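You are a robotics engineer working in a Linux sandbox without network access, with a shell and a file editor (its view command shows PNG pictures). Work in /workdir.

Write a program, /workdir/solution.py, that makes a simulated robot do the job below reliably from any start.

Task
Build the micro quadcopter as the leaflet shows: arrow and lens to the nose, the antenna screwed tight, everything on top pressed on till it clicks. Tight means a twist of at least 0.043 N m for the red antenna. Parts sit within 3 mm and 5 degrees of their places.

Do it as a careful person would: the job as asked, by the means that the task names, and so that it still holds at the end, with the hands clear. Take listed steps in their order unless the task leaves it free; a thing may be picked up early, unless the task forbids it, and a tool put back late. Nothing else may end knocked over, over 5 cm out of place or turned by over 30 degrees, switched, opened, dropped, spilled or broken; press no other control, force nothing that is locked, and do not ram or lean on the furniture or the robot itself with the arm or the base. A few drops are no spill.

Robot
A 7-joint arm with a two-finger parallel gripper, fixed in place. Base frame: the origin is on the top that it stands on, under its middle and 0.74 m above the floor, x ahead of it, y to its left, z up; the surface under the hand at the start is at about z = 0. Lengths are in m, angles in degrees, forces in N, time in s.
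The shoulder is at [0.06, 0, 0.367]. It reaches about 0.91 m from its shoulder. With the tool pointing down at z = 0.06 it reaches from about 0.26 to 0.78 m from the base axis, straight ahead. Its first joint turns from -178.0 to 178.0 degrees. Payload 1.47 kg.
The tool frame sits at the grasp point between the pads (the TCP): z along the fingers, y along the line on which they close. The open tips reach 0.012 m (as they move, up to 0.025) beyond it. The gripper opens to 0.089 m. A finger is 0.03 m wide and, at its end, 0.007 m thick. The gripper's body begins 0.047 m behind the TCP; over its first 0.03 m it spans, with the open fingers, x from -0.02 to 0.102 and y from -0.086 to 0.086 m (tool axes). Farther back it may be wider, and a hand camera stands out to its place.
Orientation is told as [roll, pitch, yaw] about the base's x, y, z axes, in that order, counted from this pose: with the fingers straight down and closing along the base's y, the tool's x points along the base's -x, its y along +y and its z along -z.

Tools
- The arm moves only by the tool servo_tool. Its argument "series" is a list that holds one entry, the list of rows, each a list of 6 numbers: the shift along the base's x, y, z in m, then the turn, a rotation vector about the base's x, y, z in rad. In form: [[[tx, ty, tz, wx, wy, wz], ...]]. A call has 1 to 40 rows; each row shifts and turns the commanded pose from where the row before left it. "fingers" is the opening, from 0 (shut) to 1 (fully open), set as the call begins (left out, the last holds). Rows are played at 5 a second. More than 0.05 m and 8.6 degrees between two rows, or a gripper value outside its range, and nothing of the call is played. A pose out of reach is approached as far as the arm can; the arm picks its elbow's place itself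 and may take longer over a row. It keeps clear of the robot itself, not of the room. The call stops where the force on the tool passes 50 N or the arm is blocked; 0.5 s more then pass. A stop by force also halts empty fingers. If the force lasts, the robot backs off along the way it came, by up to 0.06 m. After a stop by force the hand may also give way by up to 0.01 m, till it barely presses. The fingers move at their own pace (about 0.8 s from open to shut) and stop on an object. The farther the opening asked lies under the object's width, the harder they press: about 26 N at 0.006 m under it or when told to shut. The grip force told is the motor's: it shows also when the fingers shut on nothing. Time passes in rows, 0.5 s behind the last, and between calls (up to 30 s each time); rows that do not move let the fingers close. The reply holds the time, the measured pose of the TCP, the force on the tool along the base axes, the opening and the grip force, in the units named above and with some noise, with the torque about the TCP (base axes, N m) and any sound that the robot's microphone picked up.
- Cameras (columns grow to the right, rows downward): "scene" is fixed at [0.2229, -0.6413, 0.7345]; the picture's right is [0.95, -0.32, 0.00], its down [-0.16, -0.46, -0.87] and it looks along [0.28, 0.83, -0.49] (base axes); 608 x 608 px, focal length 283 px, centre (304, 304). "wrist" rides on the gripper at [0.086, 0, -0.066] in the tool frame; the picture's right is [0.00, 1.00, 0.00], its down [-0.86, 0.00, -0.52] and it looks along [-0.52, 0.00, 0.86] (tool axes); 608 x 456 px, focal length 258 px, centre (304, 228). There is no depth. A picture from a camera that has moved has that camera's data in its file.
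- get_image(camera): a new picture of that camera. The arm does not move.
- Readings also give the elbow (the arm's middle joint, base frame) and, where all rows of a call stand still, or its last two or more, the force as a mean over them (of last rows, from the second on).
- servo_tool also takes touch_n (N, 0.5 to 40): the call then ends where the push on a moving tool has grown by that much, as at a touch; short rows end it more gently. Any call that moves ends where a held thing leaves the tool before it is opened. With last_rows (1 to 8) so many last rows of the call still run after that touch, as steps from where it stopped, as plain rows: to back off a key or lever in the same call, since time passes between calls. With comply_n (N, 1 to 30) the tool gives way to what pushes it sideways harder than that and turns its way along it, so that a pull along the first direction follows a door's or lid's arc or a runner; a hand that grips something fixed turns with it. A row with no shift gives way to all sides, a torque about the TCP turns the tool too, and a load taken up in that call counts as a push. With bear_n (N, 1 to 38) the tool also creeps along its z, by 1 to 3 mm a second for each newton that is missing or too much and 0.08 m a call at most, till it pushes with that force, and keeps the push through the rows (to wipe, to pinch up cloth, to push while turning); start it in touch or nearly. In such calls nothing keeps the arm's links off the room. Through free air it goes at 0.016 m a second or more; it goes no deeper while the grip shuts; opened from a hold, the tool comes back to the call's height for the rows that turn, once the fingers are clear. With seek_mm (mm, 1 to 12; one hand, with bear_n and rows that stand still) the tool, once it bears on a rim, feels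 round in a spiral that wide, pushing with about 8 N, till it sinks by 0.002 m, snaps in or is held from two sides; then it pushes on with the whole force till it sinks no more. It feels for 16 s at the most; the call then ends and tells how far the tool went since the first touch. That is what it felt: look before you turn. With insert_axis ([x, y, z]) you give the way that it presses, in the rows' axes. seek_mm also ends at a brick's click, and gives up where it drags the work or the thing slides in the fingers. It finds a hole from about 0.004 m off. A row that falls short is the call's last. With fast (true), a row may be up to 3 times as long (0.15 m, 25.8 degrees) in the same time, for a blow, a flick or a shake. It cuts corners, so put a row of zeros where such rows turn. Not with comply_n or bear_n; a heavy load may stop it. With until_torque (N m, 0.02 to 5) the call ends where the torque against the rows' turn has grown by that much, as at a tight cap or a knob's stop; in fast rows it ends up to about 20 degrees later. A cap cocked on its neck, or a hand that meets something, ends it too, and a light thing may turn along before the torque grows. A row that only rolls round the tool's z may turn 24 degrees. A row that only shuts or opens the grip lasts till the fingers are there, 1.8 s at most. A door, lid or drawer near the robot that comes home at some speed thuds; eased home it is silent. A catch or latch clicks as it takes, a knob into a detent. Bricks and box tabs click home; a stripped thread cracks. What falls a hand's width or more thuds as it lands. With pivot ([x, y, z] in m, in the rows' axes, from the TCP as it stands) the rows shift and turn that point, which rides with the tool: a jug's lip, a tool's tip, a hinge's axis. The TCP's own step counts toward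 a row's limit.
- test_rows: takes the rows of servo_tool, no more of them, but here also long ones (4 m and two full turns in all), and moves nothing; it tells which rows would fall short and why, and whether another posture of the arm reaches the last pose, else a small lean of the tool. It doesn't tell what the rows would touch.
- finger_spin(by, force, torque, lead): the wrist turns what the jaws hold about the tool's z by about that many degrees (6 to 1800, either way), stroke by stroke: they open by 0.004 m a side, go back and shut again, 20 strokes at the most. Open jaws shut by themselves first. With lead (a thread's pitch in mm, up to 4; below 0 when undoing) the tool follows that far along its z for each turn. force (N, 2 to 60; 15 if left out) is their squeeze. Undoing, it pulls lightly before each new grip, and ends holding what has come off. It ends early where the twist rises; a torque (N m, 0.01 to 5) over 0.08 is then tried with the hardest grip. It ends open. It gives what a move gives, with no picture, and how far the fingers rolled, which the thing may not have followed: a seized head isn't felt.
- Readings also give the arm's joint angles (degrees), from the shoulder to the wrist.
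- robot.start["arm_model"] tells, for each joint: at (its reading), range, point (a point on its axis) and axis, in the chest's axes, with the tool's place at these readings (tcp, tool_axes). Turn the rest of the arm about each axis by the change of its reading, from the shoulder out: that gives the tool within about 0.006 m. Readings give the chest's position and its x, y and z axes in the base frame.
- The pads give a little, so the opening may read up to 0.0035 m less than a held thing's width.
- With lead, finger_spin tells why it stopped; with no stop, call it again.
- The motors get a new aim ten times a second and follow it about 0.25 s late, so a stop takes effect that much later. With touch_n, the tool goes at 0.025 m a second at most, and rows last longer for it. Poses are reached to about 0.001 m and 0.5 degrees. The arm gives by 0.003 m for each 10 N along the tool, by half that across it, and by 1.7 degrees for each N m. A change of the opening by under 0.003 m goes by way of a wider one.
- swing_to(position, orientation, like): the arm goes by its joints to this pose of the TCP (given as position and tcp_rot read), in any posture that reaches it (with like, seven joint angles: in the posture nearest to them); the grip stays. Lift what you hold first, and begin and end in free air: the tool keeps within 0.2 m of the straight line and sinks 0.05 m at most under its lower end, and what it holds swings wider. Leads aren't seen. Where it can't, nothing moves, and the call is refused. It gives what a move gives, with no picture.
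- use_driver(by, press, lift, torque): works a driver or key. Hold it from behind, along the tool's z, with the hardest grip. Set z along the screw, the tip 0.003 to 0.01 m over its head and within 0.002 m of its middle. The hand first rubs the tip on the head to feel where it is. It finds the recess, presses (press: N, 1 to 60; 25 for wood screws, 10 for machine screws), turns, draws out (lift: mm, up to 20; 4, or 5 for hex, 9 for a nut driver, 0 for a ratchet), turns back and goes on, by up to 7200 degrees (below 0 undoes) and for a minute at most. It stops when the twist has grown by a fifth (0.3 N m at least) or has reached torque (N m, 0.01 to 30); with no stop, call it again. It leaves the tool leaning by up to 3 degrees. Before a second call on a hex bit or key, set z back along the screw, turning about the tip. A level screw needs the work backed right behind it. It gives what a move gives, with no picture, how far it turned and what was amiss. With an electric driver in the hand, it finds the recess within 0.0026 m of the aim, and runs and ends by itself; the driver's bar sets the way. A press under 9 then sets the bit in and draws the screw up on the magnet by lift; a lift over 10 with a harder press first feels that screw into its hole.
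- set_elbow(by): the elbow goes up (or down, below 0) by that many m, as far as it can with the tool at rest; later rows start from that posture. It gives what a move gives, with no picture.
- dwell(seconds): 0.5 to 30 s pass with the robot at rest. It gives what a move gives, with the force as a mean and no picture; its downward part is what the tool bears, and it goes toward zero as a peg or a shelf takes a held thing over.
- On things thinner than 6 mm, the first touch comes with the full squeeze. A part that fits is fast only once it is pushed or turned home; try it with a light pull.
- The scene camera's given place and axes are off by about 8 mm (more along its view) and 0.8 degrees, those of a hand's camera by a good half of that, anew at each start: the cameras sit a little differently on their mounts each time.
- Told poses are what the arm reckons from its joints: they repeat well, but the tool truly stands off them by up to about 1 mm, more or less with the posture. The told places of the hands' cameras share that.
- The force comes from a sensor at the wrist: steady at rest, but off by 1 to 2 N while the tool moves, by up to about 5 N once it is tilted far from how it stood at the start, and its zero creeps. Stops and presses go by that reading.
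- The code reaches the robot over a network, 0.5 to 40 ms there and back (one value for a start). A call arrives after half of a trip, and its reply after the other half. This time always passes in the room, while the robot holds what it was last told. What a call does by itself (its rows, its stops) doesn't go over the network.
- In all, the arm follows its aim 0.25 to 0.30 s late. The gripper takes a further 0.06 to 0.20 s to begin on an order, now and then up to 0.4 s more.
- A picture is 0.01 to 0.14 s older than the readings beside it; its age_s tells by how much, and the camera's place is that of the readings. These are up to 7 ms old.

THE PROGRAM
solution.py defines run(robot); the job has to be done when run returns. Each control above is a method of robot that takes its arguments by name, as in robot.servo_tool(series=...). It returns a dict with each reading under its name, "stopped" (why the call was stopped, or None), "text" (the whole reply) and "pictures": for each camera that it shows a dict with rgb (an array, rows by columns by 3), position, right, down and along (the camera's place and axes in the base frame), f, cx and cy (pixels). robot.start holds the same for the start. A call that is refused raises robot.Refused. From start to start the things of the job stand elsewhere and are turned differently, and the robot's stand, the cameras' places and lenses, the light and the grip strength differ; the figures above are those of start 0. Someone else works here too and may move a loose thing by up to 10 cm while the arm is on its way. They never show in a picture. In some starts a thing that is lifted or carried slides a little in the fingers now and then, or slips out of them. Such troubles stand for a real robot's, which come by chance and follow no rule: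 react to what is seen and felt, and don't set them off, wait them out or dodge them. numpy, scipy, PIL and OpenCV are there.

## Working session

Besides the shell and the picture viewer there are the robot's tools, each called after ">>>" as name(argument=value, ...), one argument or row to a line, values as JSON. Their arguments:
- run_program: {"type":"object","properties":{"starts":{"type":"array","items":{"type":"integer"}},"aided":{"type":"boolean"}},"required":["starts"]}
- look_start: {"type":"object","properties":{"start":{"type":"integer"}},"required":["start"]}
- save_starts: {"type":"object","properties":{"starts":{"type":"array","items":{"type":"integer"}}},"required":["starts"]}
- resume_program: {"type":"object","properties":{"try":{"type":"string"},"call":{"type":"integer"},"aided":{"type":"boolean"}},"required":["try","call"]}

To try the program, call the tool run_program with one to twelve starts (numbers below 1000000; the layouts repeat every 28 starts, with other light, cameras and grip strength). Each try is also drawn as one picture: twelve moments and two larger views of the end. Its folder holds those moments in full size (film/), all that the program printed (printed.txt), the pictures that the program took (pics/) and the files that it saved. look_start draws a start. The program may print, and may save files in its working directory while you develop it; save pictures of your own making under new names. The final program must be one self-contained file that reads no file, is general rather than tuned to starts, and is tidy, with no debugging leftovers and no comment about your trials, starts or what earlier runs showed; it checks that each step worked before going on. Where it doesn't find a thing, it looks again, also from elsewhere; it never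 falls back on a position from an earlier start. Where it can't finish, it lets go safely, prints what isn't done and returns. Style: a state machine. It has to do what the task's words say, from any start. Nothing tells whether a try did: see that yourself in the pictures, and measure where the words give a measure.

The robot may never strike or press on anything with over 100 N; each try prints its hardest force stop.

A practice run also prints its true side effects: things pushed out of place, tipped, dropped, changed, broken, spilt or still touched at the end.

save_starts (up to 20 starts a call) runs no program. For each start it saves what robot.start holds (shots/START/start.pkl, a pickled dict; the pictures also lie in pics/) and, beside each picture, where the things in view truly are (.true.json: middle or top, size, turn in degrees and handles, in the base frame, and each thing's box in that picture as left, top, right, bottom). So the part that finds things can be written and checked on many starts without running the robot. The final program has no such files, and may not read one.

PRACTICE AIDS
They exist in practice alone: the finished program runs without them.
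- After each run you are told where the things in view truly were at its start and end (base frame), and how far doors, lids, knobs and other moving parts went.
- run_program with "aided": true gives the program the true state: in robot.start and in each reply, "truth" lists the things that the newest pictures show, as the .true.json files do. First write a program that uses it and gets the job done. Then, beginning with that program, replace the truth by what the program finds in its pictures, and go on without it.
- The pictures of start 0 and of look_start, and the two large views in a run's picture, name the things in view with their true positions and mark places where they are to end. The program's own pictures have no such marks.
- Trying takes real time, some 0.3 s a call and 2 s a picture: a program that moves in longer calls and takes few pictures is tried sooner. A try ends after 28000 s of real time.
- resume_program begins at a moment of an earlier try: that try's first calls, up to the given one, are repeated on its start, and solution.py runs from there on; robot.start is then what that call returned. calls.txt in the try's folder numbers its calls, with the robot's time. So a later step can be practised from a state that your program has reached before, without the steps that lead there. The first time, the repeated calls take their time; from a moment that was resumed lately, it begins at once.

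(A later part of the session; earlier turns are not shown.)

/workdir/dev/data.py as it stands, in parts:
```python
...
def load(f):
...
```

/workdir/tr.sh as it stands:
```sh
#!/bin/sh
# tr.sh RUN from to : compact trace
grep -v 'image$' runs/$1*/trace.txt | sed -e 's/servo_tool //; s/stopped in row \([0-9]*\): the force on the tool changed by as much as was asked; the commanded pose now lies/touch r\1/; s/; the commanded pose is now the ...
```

```bash
cd /workdir && for s in 1 6 10 13 21 27; do echo "--- $s"; python - <<EOF
import json
t=json.load(open('shots/$s/pics/000_scene.true.json')) if False else None
EOF
grep -E '^== (inspect|grip|survey|set_down|find_f)|!!|confirm|^     duct' runs/015_start$s/trace.txt | grep -E 'duct|!!|survey|confirm False' | cut -c1-110 | awk '/^     duct/{printf "%s;", $2 $4 " " $7; next} {print}' ; done 2>&1 | head -150
```

```text
--- 1
(285.2,304.5,18.0)0.0 0.66;(148.0,344.7,18.0)0.0 0.61;(302.5,224.9,19.3)0.5 0.58;(-39.7,362.7,34.9)126.7 0.46;== inspect #156 t=339.2 tries=0 built=5 duct (302.6,224.7,18.0) tilt 0.0 yaw -29.1 score 0.69
== grip #165 t=356.7 tries=0 built=5 duct (302.8,224.8,18.0) tilt 0.0 yaw 92.3 score 0.67
== inspect #182 t=384.8 tries=0 built=6 duct (285.0,304.9,18.7) tilt 0.2 yaw -0.1 score 0.73
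== grip #188 t=394.6 tries=0 built=6 duct (285.0,304.8,18.7) tilt 0.1 yaw 119.9 score 0.68
== inspect #206 t=420.4 tries=0 built=7 duct (148.0,344.7,18.0) tilt 0.0 yaw 27.2 score 0.61
== grip #215 t=438.2 tries=0 built=7 duct (148.1,344.9,18.0) tilt 0.0 yaw 27.6 score 0.52
== inspect #233 t=467.2 tries=0 built=8 duct (-39.7,362.7,34.9) tilt 126.7 yaw -77.8 score 0.46
  !! inspect: the duct is not where it was seen
== survey #242 t=485.2 tries=1 built=8 
(240.6,129.4,13.7)27.7 0.63;== inspect #257 t=508.4 tries=3 built=8 duct (240.6,129.4,13.7) tilt 27.7 yaw -32.4 score 0.63
== grip #266 t=528.3 tries=3 built=8 duct (240.6,128.9,12.9) tilt 25.7 yaw 9.8 score 0.71
--- 6
(594.1,366.4,18.0)0.0 0.72;(314.8,347.0,18.0)0.0 0.72;(235.0,204.7,18.0)0.0 0.64;(345.0,85.2,0.0)0.0 0.47;== inspect #157 t=335.2 tries=0 built=5 duct (594.1,366.4,18.0) tilt 0.0 yaw 35.5 score 0.72
== grip #166 t=352.2 tries=0 built=5 duct (593.7,366.5,18.9) tilt 0.1 yaw 35.8 score 0.64
  confirm False (593.7,366.5,18.9) tilt 0.1 yaw 35.8
  !! grip: the duct has been moved
== inspect #170 t=359.4 tries=1 built=5 duct (314.8,347.0,18.0) tilt 0.0 yaw 27.8 score 0.72
== grip #179 t=374.5 tries=1 built=5 duct (314.7,346.9,18.0) tilt 0.0 yaw 28.2 score 0.64
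== inspect #197 t=398.8 tries=0 built=6 duct (235.0,204.7,18.0) tilt 0.0 yaw 121.0 score 0.64
== grip #206 t=416.4 tries=0 built=6 duct (235.5,204.8,18.0) tilt 0.0 yaw 0.3 score 0.73
== inspect #224 t=442.8 tries=0 built=7 duct (593.7,366.5,18.9) tilt 0.1 yaw 35.8 score 0.64
  !! inspect: the duct is not where it was seen
== inspect #233 t=460.0 tries=1 built=7 duct (610.3,274.6,18.9) tilt 0.1 yaw 26.5 score 0.77
== grip #242 t=478.1 tries=1 built=7 duct (610.2,274.6,18.7) tilt 0.1 yaw 32.8 score 0.67
== inspect #259 t=501.4 tries=0 built=8 duct (345.0,85.3,0.0) tilt 0.0 yaw 77.0 score 0.43
== grip #268 t=517.5 tries=0 built=8 duct (345.3,85.6,0.0) tilt 0.0 yaw 77.4 score 0.50
  !! measure_hold: the orange propeller is not in the fingers as it should be
  !! grip: the orange propeller is not in the fingers as it should be
  !! measure_hold: the orange propeller is not in the fingers as it should be
  !! grip: the fingers missed the green propeller
--- 10
(590.2,381.3,18.0)0.0 0.75;(320.0,343.9,18.0)0.0 0.72;(234.7,304.8,18.0)0.0 0.66;(335.6,125.7,12.2)25.4 0.62;== inspect #215 t=415.7 tries=0 built=5 duct (235.1,305.2,18.7) tilt 0.1 yaw 0.1 score 0.74
== grip #224 t=432.9 tries=0 built=5 duct (235.0,305.2,18.0) tilt 0.0 yaw 120.3 score 0.58
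== inspect #242 t=461.7 tries=0 built=6 duct (320.3,344.3,18.0) tilt 0.0 yaw -1.1 score 0.79
== grip #248 t=471.4 tries=0 built=6 duct (320.0,344.1,18.0) tilt 0.0 yaw 118.9 score 0.67
== inspect #265 t=497.2 tries=0 built=7 duct (589.6,380.9,18.0) tilt 0.0 yaw 93.0 score 0.71
== grip #274 t=514.3 tries=0 built=7 duct (590.0,381.1,18.0) tilt 0.0 yaw 93.1 score 0.66
  confirm False (590.0,381.1,18.0) tilt 0.0 yaw 93.1
  !! grip: the duct has been moved
== inspect #278 t=521.4 tries=1 built=7 duct (335.6,125.7,12.2) tilt 25.4 yaw -150.9 score 0.62
== grip #287 t=537.8 tries=1 built=7 duct (335.4,125.2,12.1) tilt 23.8 yaw 10.1 score 0.63
== inspect #304 t=562.3 tries=0 built=8 duct (590.0,381.1,18.0) tilt 0.0 yaw 93.1 score 0.66
== grip #313 t=576.6 tries=0 built=8 duct (612.8,330.5,18.0) tilt 0.0 yaw 93.3 score 0.76
--- 13
(297.1,332.2,18.0)0.0 0.58;(292.1,238.5,18.0)0.0 0.56;(287.1,155.4,18.0)0.0 0.52;(312.2,39.2,0.0)0.0 0.35;== inspect #183 t=382.5 tries=0 built=5 duct (287.5,155.1,18.9) tilt 0.4 yaw 116.8 score 0.69
== grip #192 t=397.3 tries=0 built=5 duct (287.4,155.0,18.0) tilt 0.0 yaw 116.9 score 0.73
== inspect #209 t=423.7 tries=0 built=6 duct (292.5,238.3,18.0) tilt 0.0 yaw 53.3 score 0.69
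== grip #218 t=439.3 tries=0 built=6 duct (292.0,238.0,19.1) tilt 0.3 yaw 53.4 score 0.67
== inspect #235 t=463.8 tries=0 built=7 duct (296.9,330.8,18.9) tilt 0.5 yaw 55.7 score 0.64
== grip #244 t=478.6 tries=0 built=7 duct (296.8,330.9,18.9) tilt 0.2 yaw 56.1 score 0.60
== inspect #261 t=502.3 tries=0 built=8 duct (312.5,38.4,0.0) tilt 0.0 yaw 70.3 score 0.42
== grip #270 t=518.4 tries=0 built=8 duct (312.4,38.9,0.9) tilt 0.2 yaw 69.4 score 0.50
  confirm False (312.4,38.9,0.9) tilt 0.2 yaw 69.4
  !! grip: the duct has been moved
== inspect #274 t=528.4 tries=1 built=8 duct (312.4,38.9,0.9) tilt 0.2 yaw 69.4 score 0.50
  !! inspect: the duct is not where it was seen
== inspect #280 t=541.6 tries=2 built=8 duct (373.9,39.2,1.2) tilt 0.3 yaw 64.9 score 0.51
== grip #289 t=559.4 tries=2 built=8 duct (373.9,38.9,1.1) tilt 0.2 yaw 65.1 score 0.50
--- 21
(334.4,303.4,18.9)0.5 0.77;(520.3,134.6,15.8)33.0 0.72;(181.1,373.5,16.7)33.2 0.64;(297.8,99.6,0.0)0.0 0.41;== inspect #205 t=402.4 tries=0 built=5 duct (335.1,304.0,19.0) tilt 0.3 yaw 0.4 score 0.75
== grip #214 t=419.4 tries=0 built=5 duct (334.9,303.9,19.0) tilt 0.1 yaw -0.3 score 0.73
== inspect #231 t=443.3 tries=0 built=6 duct (181.1,373.5,16.7) tilt 33.2 yaw 19.0 score 0.64
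== grip #240 t=458.0 tries=0 built=6 duct (180.4,373.5,16.2) tilt 32.1 yaw 32.3 score 0.68
== inspect #258 t=487.7 tries=0 built=7 duct (297.8,99.6,0.0) tilt 0.0 yaw 173.7 score 0.41
== grip #267 t=503.4 tries=0 built=7 duct (299.1,101.1,1.1) tilt 0.4 yaw 51.2 score 0.55
== survey #284 t=531.7 tries=0 built=8 
(521.2,134.1,16.5)31.5 0.63;== inspect #358 t=555.1 tries=2 built=8 duct (521.2,134.1,16.5) tilt 31.5 yaw -61.0 score 0.63
== grip #367 t=573.5 tries=2 built=8 duct (521.6,134.0,16.8) tilt 31.5 yaw 51.6 score 0.64
  !! inspect: no clear way
  !! inspect: no clear way
  !! inspect: no clear way
  !! inspect: no clear way
  !! inspect: no clear way
  !! inspect: no clear way
  !! inspect: no clear way
  !! inspect: no clear way
--- 27
(484.7,347.2,18.0)0.0 0.74;(80.2,364.2,17.2)32.2 0.62;(506.7,109.8,0.0)0.0 0.45;(339.9,285.5,60.3)132.6 0.43;== inspect #28 t=35.5 tries=0 built=0 duct (339.9,285.5,60.3) tilt 132.6 yaw 115.3 score 0.43
  !! inspect: the duct is not where it was seen
  !! set_down: the antenna slipped out of the fingers
(484.7,347.2,18.0)0.0 0.74;(80.2,364.2,17.2)32.2 0.62;(506.8,109.9,0.0)0.0 0.57;(490.2,428.2,25.9)52.2 0.41;== inspect #215 t=435.0 tries=0 built=5 duct (484.7,347.2,18.0) tilt 0.0 yaw 108.8 score 0.74
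== grip #221 t=444.2 tries=0 built=5 duct (485.2,347.0,18.0) tilt 0.0 yaw -11.0 score 0.74
  confirm False (485.2,347.0,18.0) tilt 0.0 yaw -11.0
  !! grip: the duct has been moved
== inspect #225 t=453.9 tries=1 built=5 duct (80.2,364.2,17.2) tilt 32.2 yaw -115.2 score 0.62
== grip #234 t=470.6 tries=1 built=5 duct (79.5,363.7,15.2) tilt 31.0 yaw 68.8 score 0.68
== inspect #251 t=496.2 tries=0 built=6 duct (506.8,109.9,0.0) tilt 0.0 yaw 154.9 score 0.57
== grip #260 t=511.0 tries=0 built=6 duct (506.9,110.1,0.0) tilt 0.0 yaw 35.0 score 0.56
== inspect #278 t=539.1 tries=0 built=7 duct (485.2,347.0,18.0) tilt 0.0 yaw -11.0 score 0.74
  !! inspect: the duct is not where it was seen
== inspect #284 t=547.5 tries=1 built=7 duct (489.6,250.0,18.0) tilt 0.0 yaw 96.3 score 0.79
== grip #293 t=567.2 tries=1 built=7 duct (489.4,250.4,18.0) tilt 0.0 yaw -23.5 score 0.71
== inspect #310 t=594.9 tries=0 built=8 duct (468.0,467.9,30.7) tilt 89.6 yaw 177.9 score 0.37
  !! inspect: the duct is not where it was seen
== survey #319 t=613.5 tries=1 built=8 
(396.5,142.8,36.5)108.2 0.42;== inspect #334 t=635.3 tries=3 built=8 duct (396.5,142.8,36.5) tilt 108.2 yaw -4.9 score 0.42
  !! inspect: the duct is not where it was seen
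== inspect #340 t=649.4 tries=4 built=8 duct (228.4,84.6,0.0) tilt 0.0 yaw -101.2 score 0.53
== grip #349 t=665.0 tries=4 built=8 duct (229.7,84.5,0.0) tilt 0.0 yaw 20.2 score 0.55
  !! grip: the fingers missed the green propeller
```

```bash
cd /workdir && ./tr.sh 015_start27 140 200 170 | grep -v '^     ' | cut -c1-170; ./tr.sh 015_start27 415 445 250 | grep -v '^     '
```

```text
== choose #140 t=224.8 tries=0 built=4 
== inspect #140 t=224.8 tries=0 built=4 antenna (181.7,201.9,18.0) tilt 0.0 yaw -66.6 score 0.63
  #142 t=229.2 14 {fingers: 1.0} p=[0.1915,0.2288,0.1302] rot=[-20.0,0.1,-30.5] F=[-0.2,0.1,0.5] w=0.0889 g=0.1
  #145 t=236.3 32 {fingers: 1.0} p=[0.2023,0.2259,0.129] rot=[20.1,-0.4,149.9] F=[-0.4,0.3,0.5] w=0.0889 g=0.0
== grip #146 t=236.3 tries=0 built=4 antenna (181.8,201.9,18.0) tilt 0.0 yaw -120.6 score 0.78
  grip_for 0.9s direct=False w=17.4 open=33.4 lean=10 slant=10 heading=1 at=[-3.1  0.  67.7]
  #147 t=238.9 1 {fingers: 0.376} p=[0.2023,0.2259,0.1291] rot=[20.1,-0.4,149.9] F=[-0.4,0.1,0.3] w=0.0335 g=0.0
  #149 t=244.3 23 p=[0.1831,0.2042,0.1252] rot=[0.2,-10.1,-120.7] F=[-0.5,0.4,0.0] w=0.0335 g=0.1
  confirm True (181.8,201.9,18.0) tilt 0.0 yaw -120.6
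  #152 t=246.7 8 {touch_n: 4} p=[0.1829,0.2047,0.0857] rot=[0.2,-10.0,-120.7] F=[-0.2,0.5,-0.1] w=0.0335 g=0.1
  #153 t=247.9 1 {fingers: 0.0} p=[0.1828,0.2044,0.0856] rot=[-0.3,-9.8,-120.6] F=[-0.3,0.4,0.2] w=0.0176 g=27.8
  #154 t=249.3 4 p=[0.1828,0.2043,0.126] rot=[-0.3,-9.7,-120.6] F=[-0.1,0.2,-0.1] w=0.0176 g=28.4
  hold moved 0.28 turned 1.6 score 0.67 part (181.6,201.9,58.5) tilt 0.7 yaw -122.1
== set_down #155 t=249.3 tries=0 built=4 antenna (181.8,201.9,18.0) tilt 0.0 yaw -120.6 score 0.78
  #157 t=252.2 17 p=[0.4036,0.2127,0.1752] rot=[-0.9,-9.3,-136.6] F=[0.1,0.0,0.1] w=0.0 g=22.7 STOP stopped in row 11: the held thing left the tool
  !! set_down: the antenna slipped out of the fingers
== find_fallen #157 t=252.2 tries=2 built=4 antenna (401.6,211.5,107.7) tilt 0.7 yaw -138.2 score 0.78
  #158 t=254.0 4 {touch_n: 5} p=[0.4029,0.2136,0.2052] rot=[-1.0,-9.3,-136.5] F=[-0.2,0.4,-0.2] w=0.0 g=22.6
  #160 t=255.8 6 {fingers: 1.0} p=[0.4323,0.2439,0.1814] rot=[0.1,-0.1,-134.9] F=[-0.4,0.4,-0.3] w=0.0889 g=0.0
  #163 t=260.6 20 {fingers: 1.0} p=[0.4123,0.1688,0.1815] rot=[-0.2,0.0,105.2] F=[-0.2,0.4,-0.3] w=0.0889 g=0.1
  discover 0.3s frame (374.2,279.4,26.0) tilt 0.0 yaw -0.0
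== choose #164 t=260.6 tries=2 built=4 
== inspect #164 t=260.6 tries=2 built=4 antenna (250.1,204.1,18.0) tilt 0.0 yaw 158.5 score 0.75
  #166 t=264.2 12 {fingers: 1.0} p=[0.2736,0.2234,0.1286] rot=[20.2,0.8,135.4] F=[-0.3,0.5,0.3] w=0.0889 g=0.2
  #169 t=271.8 34 {fingers: 1.0} p=[0.2641,0.2273,0.1305] rot=[-19.3,4.1,-30.7] F=[-0.4,0.2,0.1] w=0.0889 g=0.1
== grip #170 t=271.8 tries=2 built=4 antenna (250.6,203.9,18.0) tilt 0.0 yaw -89.2 score 0.77
  grip_for 0.9s direct=False w=17.4 open=33.4 lean=10 slant=10 heading=-1 at=[-2.2  2.2 67.7]
  #171 t=274.6 1 {fingers: 0.376} p=[0.2641,0.2273,0.1303] rot=[-19.4,4.1,-30.8] F=[-0.4,0.4,0.0] w=0.0335 g=0.0
  #173 t=279.4 21 p=[0.2513,0.2073,0.1257] rot=[-0.1,-10.2,-134.3] F=[-0.4,0.5,0.1] w=0.0335 g=0.0
  confirm True (250.4,204.1,18.0) tilt 0.0 yaw -99.2
  #176 t=282.0 9 {touch_n: 4} p=[0.2524,0.2064,0.0854] rot=[0.0,-10.2,-144.0] F=[-0.4,0.4,0.1] w=0.0335 g=0.1
  #177 t=283.1 1 {fingers: 0.0} p=[0.2524,0.2065,0.0854] rot=[0.0,-10.2,-144.0] F=[-0.4,0.4,0.0] w=0.0176 g=28.2
  #178 t=284.7 5 p=[0.2526,0.2052,0.1264] rot=[-0.1,-10.0,-144.1] F=[-0.1,0.5,-0.3] w=0.0176 g=27.8
  hold moved 0.89 turned 3.7 score 0.70 part (250.8,203.0,59.0) tilt 1.2 yaw -102.8
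== set_down #179 t=284.7 tries=2 built=4 antenna (250.4,204.1,18.0) tilt 0.0 yaw -99.2 score 0.77
  #181 t=288.6 15 p=[0.5767,0.2204,0.1101] rot=[-1.1,-10.2,-166.2] F=[-0.2,0.4,0.0] w=0.0176 g=28.1
  hold moved 0.22 turned 0.4 score 0.73 part (573.6,220.0,42.5) tilt 0.4 yaw -125.5
  #183 t=290.5 6 {touch_n: 3} p=[0.5766,0.2204,0.0876] rot=[-1.1,-10.2,-166.2] F=[-0.2,0.5,-0.2] w=0.0176 g=27.9
  #184 t=291.7 1 {fingers: 0.353} p=[0.5772,0.2201,0.0881] rot=[-1.6,-10.4,-166.1] F=[-0.1,0.3,0.0] w=0.0317 g=0.0
  #185 t=293.1 4 p=[0.5772,0.2196,0.1281] rot=[-1.6,-10.4,-166.1] F=[-0.5,0.5,-0.3] w=0.0317 g=0.1
== inspect #185 t=293.1 tries=3 built=4 antenna (573.5,220.0,20.0) tilt 0.4 yaw -125.5 score 0.77
  #187 t=294.9 6 {fingers: 1.0} p=[0.5776,0.223,0.1374] rot=[-0.1,0.0,-164.9] F=[-0.1,0.4,-0.4] w=0.0889 g=0.0
  #190 t=299.2 18 {fingers: 1.0} p=[0.5446,0.2131,0.1314] rot=[19.7,2.8,-74.8] F=[0.2,0.2,-0.7] w=0.0889 g=0.0
== grip #191 t=299.2 tries=3 built=4 antenna (573.7,221.1,17.1) tilt 0.1 yaw -122.9 score 0.76
  grip_for 0.4s direct=True w=17.4 open=33.4 lean=0 slant=0 heading=4 at=[-0.  0. 68.]
  #192 t=301.5 1 {fingers: 0.376} p=[0.5444,0.2131,0.1313] rot=[19.6,2.8,-74.8] F=[0.1,0.2,-0.6] w=0.0331 g=0.1
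  #194 t=305.6 17 p=[0.5745,0.2207,0.1241] rot=[0.1,-0.3,-152.8] F=[0.1,0.2,-0.3] w=0.0331 g=0.0
  confirm True (573.6,221.2,17.0) tilt 0.1 yaw -121.2
  #197 t=307.9 8 {touch_n: 4} p=[0.5751,0.2219,0.0849] rot=[0.0,0.1,-151.3] F=[-0.1,0.2,-0.2] w=0.0331 g=0.0
  #198 t=308.7 1 {touch_n: 4} p=[0.5741,0.2212,0.0847] rot=[0.0,0.1,-151.3] F=[-0.1,0.3,-0.3] w=0.0331 g=0.0
  #199 t=309.9 1 {fingers: 0.0} p=[0.5742,0.2212,0.0848] rot=[0.0,0.1,-151.3] F=[0.0,0.1,-0.1] w=0.0176 g=27.9
  #200 t=311.4 5 p=[0.5745,0.2209,0.125] rot=[0.0,0.1,-151.3] F=[-0.2,0.2,-0.8] w=0.0176 g=27.5
  hold moved 0.38 turned 1.3 score 0.66 part (574.1,221.1,57.2) tilt 0.4 yaw -120.0
  #417 t=759.0 20 {fingers: 1.0} p=[0.6588,0.25,0.0896] rot=[-18.6,7.6,133.6] F=[0.4,-0.1,-1.0] w=0.0889 g=0.1
== grip #418 t=759.0 tries=0 built=11 green propeller (682.5,264.2,0.1) tilt 0.0 yaw 117.2 score 0.69
  grip_for 0.3s direct=True w=11.4 open=27.4 lean=0 slant=0 heading=-26 at=[-0.  -0.  32.6]
  #419 t=761.1 1 {fingers: 0.308} p=[0.6588,0.25,0.0896] rot=[-18.6,7.6,133.6] F=[0.4,-0.1,-0.9] w=0.0274 g=0.0
  #421 t=764.2 12 p=[0.6827,0.2647,0.0727] rot=[0.0,0.0,176.8] F=[0.9,0.0,-0.1] w=0.0274 g=0.1
  confirm True (682.6,264.2,0.1) tilt 0.0 yaw 116.9
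  #424 t=766.8 9 {touch_n: 4} p=[0.6826,0.264,0.033] rot=[0.0,0.0,176.8] F=[0.2,-0.2,-0.6] w=0.0274 g=0.1
  #425 t=767.9 1 {fingers: 0.0} p=[0.6835,0.2649,0.0365] rot=[0.0,0.4,176.8] F=[0.1,-0.2,0.9] w=0.0 g=21.6 STOP stopped in row 1: the force on the tool passed its limit at 50 N (the readings are from after the stop)
  #426 t=769.1 1 {fingers: 0.308} p=[0.6838,0.2651,0.0365] rot=[0.0,0.4,176.8] F=[0.5,0.0,-0.5] w=0.0266 g=0.0
  #427 t=770.5 4 p=[0.6835,0.2644,0.0722] rot=[-0.1,-0.2,176.8] F=[0.5,0.1,-0.6] w=0.0266 g=0.1
  !! grip: the fingers missed the green propeller
== choose #427 t=770.5 tries=1 built=11 green propeller (682.6,264.2,0.1) tilt 0.0 yaw 116.9 score 0.69
== inspect #427 t=770.5 tries=1 built=11 green propeller (682.6,264.2,0.1) tilt 0.0 yaw 116.9 score 0.69
  #429 t=772.1 5 {fingers: 1.0} p=[0.6885,0.2654,0.0931] rot=[-0.1,-0.2,179.9] F=[0.4,-0.1,-0.5] w=0.0889 g=0.0
  #432 t=776.5 18 {fingers: 1.0} p=[0.6541,0.2588,0.0883] rot=[18.4,7.9,-88.6] F=[0.4,0.0,-1.1] w=0.0889 g=0.1
== grip #433 t=776.5 tries=1 built=11 green propeller (688.1,268.9,0.1) tilt 0.0 yaw -63.1 score 0.76
  grip_for 0.1s direct=True w=11.4 open=18.4 lean=10 slant=10 heading=-86 at=[ 3.6  0.  28. ]
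  #434 t=778.5 1 {fingers: 0.207} p=[0.6541,0.2588,0.0883] rot=[18.4,7.9,-88.7] F=[0.3,0.2,-1.0] w=0.0187 g=0.0
  #436 t=784.7 27 p=[0.6908,0.2662,0.0681] rot=[0.0,-10.0,117.1] F=[0.4,0.0,-0.7] w=0.0187 g=0.1
  confirm True (688.1,268.7,-0.8) tilt 0.3 yaw -63.0
  #439 t=787.2 9 {touch_n: 4} p=[0.691,0.2669,0.0276] rot=[0.4,-9.9,117.1] F=[0.4,0.4,-0.5] w=0.0187 g=0.2
  #440 t=788.0 1 {touch_n: 4} p=[0.6903,0.2656,0.0273] rot=[0.4,-9.9,117.1] F=[0.2,0.4,-0.6] w=0.0187 g=0.0
  #441 t=789.2 1 {fingers: 0.0} p=[0.6903,0.2656,0.0273] rot=[0.4,-9.9,117.1] F=[0.6,0.3,-0.3] w=0.0119 g=28.0
  #442 t=790.7 4 p=[0.6907,0.2655,0.0682] rot=[0.4,-9.9,117.1] F=[0.4,0.3,-0.4] w=0.0119 g=27.6
  hold moved 0.11 turned 0.2 score 0.51 part (688.9,268.9,40.2) tilt 0.4 yaw -62.9
== seat #443 t=790.7 tries=1 built=11 green propeller (688.1,268.7,-0.8) tilt 0.3 yaw -63.0 score 0.76
  #445 t=794.5 15 p=[0.4281,0.2379,0.0982] rot=[-0.1,-10.3,180.0] F=[0.6,0.2,-0.1] w=0.0119 g=27.8
  hold moved 0.15 turned 0.8 score 0.60 part (424.0,238.2,70.3) tilt 0.4 yaw -0.9
  frame (374.2,279.9,26.0) tilt 0.0 yaw 0.1
```

```bash
cd /workdir && for s in 1 6 8 10 13 16 27; do echo "--- $s"; awk '/^== grip/{p=($0~/propeller/)} /^== (choose|inspect|seat|set_down)/{p=0} p' runs/015_start$s/trace.txt | grep -E "== grip|grip_for|'fingers': 0.0|!!|hold|STOP" | sed -e 's/servo_tool //; s/stopped in row \([0-9]*\): the force on the tool changed by as much as was asked.*got/touch r\1/; s/, /,/g; s/== grip //; s/ tries.*propeller//; s/grip_for [0-9.]*s//; s/t=[0-9.]* //; s/rot=.* F=/F=/; s/part (.*//' | tr '\n' ' ' | sed 's/ #\([0-9]*\) (/\n#\1 (/g' | tr -s ' ' | cut -c1-400; echo; done
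```

```text
--- 1
#289 (479.1,378.7,18.1) tilt 0.0 yaw -22.2 score 0.89 direct=True w=11.4 open=22.4 lean=0 slanheading=-64 at=[ 0. 0. 28.4] #297 1 {'fingers': 0.0} p=[0.4798,0.3775,0.0466] F=[-0.2,-0.4,0.4] w=0.0119 g=27.0 hold moved 0.43 turned 0.6 score 0.50 
#313 (459.9,136.2,14.6) tilt 43.1 yaw -91.5 score 0.74 direct=True w=11.4 open=27.4 lean=33 slanheading=72 at=[-3.6 0. 28. ] #320 1 {'fingers': 0.0} p=[0.4596,0.1199,0.0377] F=[0.0,-0.2,0.4] w=0.0119 g=26.3 hold moved 0.12 turned 0.5 score 0.79 
#336 (634.8,122.7,0.1) tilt 0.0 yaw 36.1 score 0.67 direct=True w=11.4 open=27.4 lean=10 slanheading=84 at=[-1. -1.7 33.3] #343 1 {'fingers': 0.0} p=[0.635,0.1207,0.0336] F=[-0.2,-0.3,0.3] w=0.0119 g=26.5 hold moved 0.17 turned 2.2 score 0.52 
#359 (538.9,377.4,18.1) tilt 0.0 yaw -137.7 score 0.88 direct=True w=11.4 open=27.4 lean=0 slanheading=4 at=[-0. 0. 28.4] #366 1 {'fingers': 0.0} p=[0.5389,0.3778,0.0463] F=[-0.2,-0.4,0.4] w=0.0119 g=27.5 hold moved 0.10 turned 0.7 score 0.66 

--- 6
#292 (826.6,295.2,0.1) tilt 0.0 yaw -89.6 score 0.75 direct=True w=11.4 open=27.4 lean=40 slanheading=9 at=[ 2.6 -4.4 35.2] #299 1 {'fingers': 0.0} p=[0.8224,0.2919,0.0346] F=[-0.7,0.4,0.3] w=0.012 g=24.1 !! measure_hold: the orange propeller is not in the fingers as it should be !! grip: the orange propeller is not in the fingers as it should be
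#313 (296.6,340.3,18.1) tilt 0.0 yaw 122.2 score 0.88 direct=True w=11.4 open=27.4 lean=0 slanheading=67 at=[ 0. 0. 28.4] #320 1 {'fingers': 0.0} p=[0.2959,0.3405,0.0464] F=[-1.1,0.0,0.4] w=0.012 g=24.3 hold moved 0.61 turned 0.2 score 0.52 
#336 (687.5,190.3,18.1) tilt 0.0 yaw -20.8 score 0.81 direct=True w=11.4 open=27.4 lean=0 slanheading=-38 at=[ 0. 0. 28.4] #343 1 {'fingers': 0.0} p=[0.6872,0.1907,0.0459] F=[-1.2,-0.3,-0.1] w=0.012 g=23.9 hold moved 0.95 turned 0.3 score 0.53 
#359 (462.6,367.7,18.1) tilt 0.0 yaw -166.4 score 0.80 direct=True w=11.4 open=22.4 lean=0 slanheading=-89 at=[-0. 0. 32.6] #365 9 {'touch_n': 4} p=[0.4623,0.3677,0.0587] F=[-1.3,-0.4,1.2] w=0.022 g=0.2 STOP touch r9 !! grip: the fingers missed the green propeller
#373 (462.5,367.7,18.1) tilt 0.0 yaw -166.3 score 0.79 direct=True w=11.4 open=18.4 lean=10 slanheading=62 at=[ 0. 4. 32.2] #381 1 {'fingers': 0.0} p=[0.4634,0.3644,0.0498] F=[-1.3,-0.5,0.9] w=0.012 g=24.6 hold moved 0.26 turned 0.6 score 0.46 
#397 (428.6,82.8,0.1) tilt 0.0 yaw -47.8 score 0.79 direct=True w=11.4 open=27.4 lean=0 slanheading=-60 at=[ 0. 0. 28.4] #404 1 {'fingers': 0.0} p=[0.4281,0.0827,0.0284] F=[-1.1,-0.5,0.9] w=0.012 g=23.6 hold moved 0.07 turned 0.1 score 0.55 

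--- 8
#528 (702.1,-131.8,18.1) tilt 0.0 yaw 168.2 score 0.79 direct=True w=11.4 open=27.4 lean=0 slanheading=-0 at=[-0. 0. 28.4] #535 1 {'fingers': 0.0} p=[0.7016,-0.1328,0.0462] F=[-0.3,0.4,-0.4] w=0.0 g=22.8 !! grip: the fingers missed the orange propeller
#543 (578.6,-293.5,18.1) tilt 0.0 yaw 145.8 score 0.79 direct=True w=11.4 open=27.4 lean=0 slanheading=-5 at=[-0. 0. 28.4] #550 1 {'fingers': 0.0} p=[0.5778,-0.2938,0.0471] F=[-0.3,0.0,-0.4] w=0.0119 g=28.1 hold moved 0.86 turned 0.4 score 0.53 
#566 (350.0,-144.9,18.1) tilt 0.0 yaw -134.6 score 0.77 direct=True w=11.4 open=27.4 lean=0 slanheading=72 at=[-0. 0. 28.4] #573 1 {'fingers': 0.0} p=[0.3498,-0.1443,0.0462] F=[-0.3,-0.5,-0.3] w=0.0119 g=28.3 hold moved 0.76 turned 0.5 score 0.59 
#589 (741.0,-237.2,0.1) tilt 0.0 yaw 19.4 score 0.74 direct=True w=11.4 open=18.4 lean=10 slanheading=39 at=[-3.6 0. 28. ] #596 1 {'fingers': 0.0} p=[0.738,-0.2383,0.0279] F=[0.0,0.2,-0.3] w=0.0119 g=28.2 hold moved 0.26 turned 0.7 score 0.60 
#612 (643.9,-127.0,18.1) tilt 0.0 yaw -4.5 score 0.77 direct=True w=11.4 open=27.4 lean=0 slanheading=8 at=[ 0. 0. 28.4] #619 1 {'fingers': 0.0} p=[0.6443,-0.1273,0.0465] F=[-0.2,-0.2,-0.3] w=0.0119 g=27.9 hold moved 0.58 turned 0.5 score 0.51 

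--- 10
#336 (565.1,261.2,18.1) tilt 0.0 yaw 76.3 score 0.84 direct=True w=11.4 open=27.4 lean=10 slanheading=-11 at=[ 2. -3.4 32.2] #344 1 {'fingers': 0.0} p=[0.568,0.2622,0.0504] F=[0.0,0.3,0.2] w=0.0119 g=27.4 hold moved 0.47 turned 1.4 score 0.41 
#360 (708.1,88.2,0.1) tilt 0.0 yaw -51.5 score 0.81 direct=True w=11.4 open=27.4 lean=0 slanheading=-59 at=[ 0. 0. 28.4] #367 1 {'fingers': 0.0} p=[0.7075,0.0887,0.0281] F=[0.2,0.2,0.2] w=0.0119 g=27.9 hold moved 0.36 turned 0.1 score 0.47 
#383 (799.9,252.5,0.1) tilt 0.0 yaw -6.9 score 0.75 direct=True w=11.4 open=27.4 lean=20 slanheading=-26 at=[-1.5 0. 29.2] #390 1 {'fingers': 0.0} p=[0.7978,0.2527,0.0287] F=[0.4,0.2,-0.5] w=0.0119 g=28.1 hold moved 0.32 turned 0.5 score 0.44 
#406 (588.8,116.0,6.5) tilt 91.4 yaw 98.2 score 0.58 direct=False w=11.4 open=27.4 lean=7 slanheading=-4 at=[ -0. -22.9 22.2] #413 1 {'fingers': 0.0} p=[0.5667,0.1101,0.0287] F=[0.3,0.4,0.0] w=0.0119 g=27.8 hold moved 0.38 turned 2.4 score 0.64 
#431 (292.2,343.6,18.1) tilt 0.0 yaw -132.3 score 0.85 direct=True w=11.4 open=27.4 lean=0 slanheading=-8 at=[-0. 0. 28.4] #438 1 {'fingers': 0.0} p=[0.2916,0.3431,0.047] F=[0.3,0.5,0.2] w=0.0119 g=28.1 hold moved 0.63 turned 0.3 score 0.63 

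--- 13
#312 (789.4,278.1,0.1) tilt 0.0 yaw -131.2 score 0.71 direct=True w=11.4 open=18.4 lean=20 slanheading=28 at=[ 1.8 0. 30.1] #319 1 {'fingers': 0.0} p=[0.7878,0.2767,0.0299] F=[-0.6,-0.5,0.4] w=0.0121 g=27.6 hold moved 0.19 turned 0.8 score 0.62 
#335 (617.6,116.5,18.1) tilt 0.0 yaw 162.8 score 0.77 direct=True w=11.4 open=27.4 lean=0 slanheading=-29 at=[-0. 0. 28.4] #342 1 {'fingers': 0.0} p=[0.6183,0.1172,0.047] F=[-0.1,-0.5,0.1] w=0.0121 g=27.3 hold moved 0.45 turned 0.5 score 0.62 
#358 (605.7,313.1,17.4) tilt 0.6 yaw -81.0 score 0.77 direct=True w=11.4 open=27.4 lean=1 slanheading=69 at=[-0. 0. 28.4] #365 1 {'fingers': 0.0} p=[0.6063,0.3125,0.047] F=[0.0,-0.2,0.1] w=0.0121 g=27.7 hold moved 0.85 turned 0.7 score 0.68 
#381 (724.5,355.9,19.9) tilt 2.3 yaw 83.8 score 0.73 direct=True w=11.4 open=27.4 lean=21 slanheading=56 at=[-1.5 0. 29.2] #388 1 {'fingers': 0.0} p=[0.724,0.3531,0.049] F=[0.0,-0.4,0.5] w=0.0121 g=28.1 hold moved 4.96 turned 4.1 score 0.39 

--- 16
#297 (633.4,92.3,0.1) tilt 0.0 yaw -42.3 score 0.73 direct=True w=11.4 open=27.4 lean=0 slanheading=-51 at=[ 0. 0. 28.4] #305 1 {'fingers': 0.0} p=[0.634,0.0926,0.0286] F=[0.5,0.4,0.8] w=0.0119 g=20.0 hold moved 0.24 turned 0.5 score 0.50 
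#321 (767.9,351.9,0.1) tilt 0.0 yaw 35.0 score 0.75 direct=True w=11.4 open=27.4 lean=20 slanheading=9 at=[-2.2 0. 31. ] #328 1 {'fingers': 0.0} p=[0.7661,0.3508,0.0313] F=[0.3,0.5,-0.3] w=0.0119 g=20.5 hold moved 0.67 turned 1.4 score 0.51 
#344 (687.4,158.3,18.1) tilt 0.0 yaw 157.2 score 0.77 direct=True w=11.4 open=27.4 lean=0 slanheading=-37 at=[-0. 0. 28.4] #351 1 {'fingers': 0.0} p=[0.6879,0.1573,0.0461] F=[0.9,0.6,-0.2] w=0.0123 g=19.5 hold moved 0.65 turned 0.6 score 0.53 
#367 (313.8,254.6,18.1) tilt 0.0 yaw -35.4 score 0.85 direct=True w=11.4 open=27.4 lean=0 slanheading=-80 at=[ 0. 0. 28.4] #374 1 {'fingers': 0.0} p=[0.3147,0.2549,0.0462] F=[0.4,0.4,0.1] w=0.0119 g=20.0 hold moved 0.40 turned 0.6 score 0.54 

--- 27
#372 (228.5,273.6,18.1) tilt 0.0 yaw -177.3 score 0.87 direct=True w=11.4 open=27.4 lean=0 slanheading=-56 at=[-0. 0. 28.4] #379 1 {'fingers': 0.0} p=[0.2284,0.2741,0.0468] F=[0.9,0.1,-0.2] w=0.0119 g=27.9 hold moved 0.06 turned 0.5 score 0.63 
#395 (414.3,188.0,18.1) tilt 0.0 yaw 132.9 score 0.79 direct=True w=11.4 open=27.4 lean=0 slanheading=45 at=[ 0. -0. 32.6] #402 1 {'fingers': 0.0} p=[0.4145,0.1879,0.0511] F=[0.5,0.1,-0.3] w=0.0115 g=27.7 hold moved 0.30 turned 0.3 score 0.37 
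#418 (682.5,264.2,0.1) tilt 0.0 yaw 117.2 score 0.69 direct=True w=11.4 open=27.4 lean=0 slanheading=-26 at=[-0. -0. 32.6] #425 1 {'fingers': 0.0} p=[0.6835,0.2649,0.0365] F=[0.1,-0.2,0.9] w=0.0 g=21.6 STOP stopped in row 1: the force on the tool passed its limit at 50 N (the readings are from after the stop); the commanded pose is now the measured one !! grip: the fingers missed the green propell
#433 (688.1,268.9,0.1) tilt 0.0 yaw -63.1 score 0.76 direct=True w=11.4 open=18.4 lean=10 slanheading=-86 at=[ 3.6 0. 28. ] #441 1 {'fingers': 0.0} p=[0.6903,0.2656,0.0273] F=[0.6,0.3,-0.3] w=0.0119 g=28.0 hold moved 0.11 turned 0.2 score 0.51 
#457 (475.4,105.2,6.5) tilt 89.3 yaw 75.5 score 0.66 direct=False w=11.4 open=27.4 lean=6 slanheading=-30 at=[ -0. -22.9 22.2] #464 1 {'fingers': 0.0} p=[0.4539,0.1083,0.0291] F=[0.6,0.1,-0.7] w=0.0119 g=27.9 hold moved 0.51 turned 1.8 score 0.70 
#482 (555.8,257.3,17.4) tilt 0.8 yaw 44.0 score 0.84 direct=True w=11.4 open=27.4 lean=1 slanheading=17 at=[ 0. 0. 28.4] #489 1 {'fingers': 0.0} p=[0.5552,0.2567,0.0455] F=[0.4,0.2,-0.4] w=0.0119 g=28.1 hold moved 0.83 turned 0.4 score 0.62 
```

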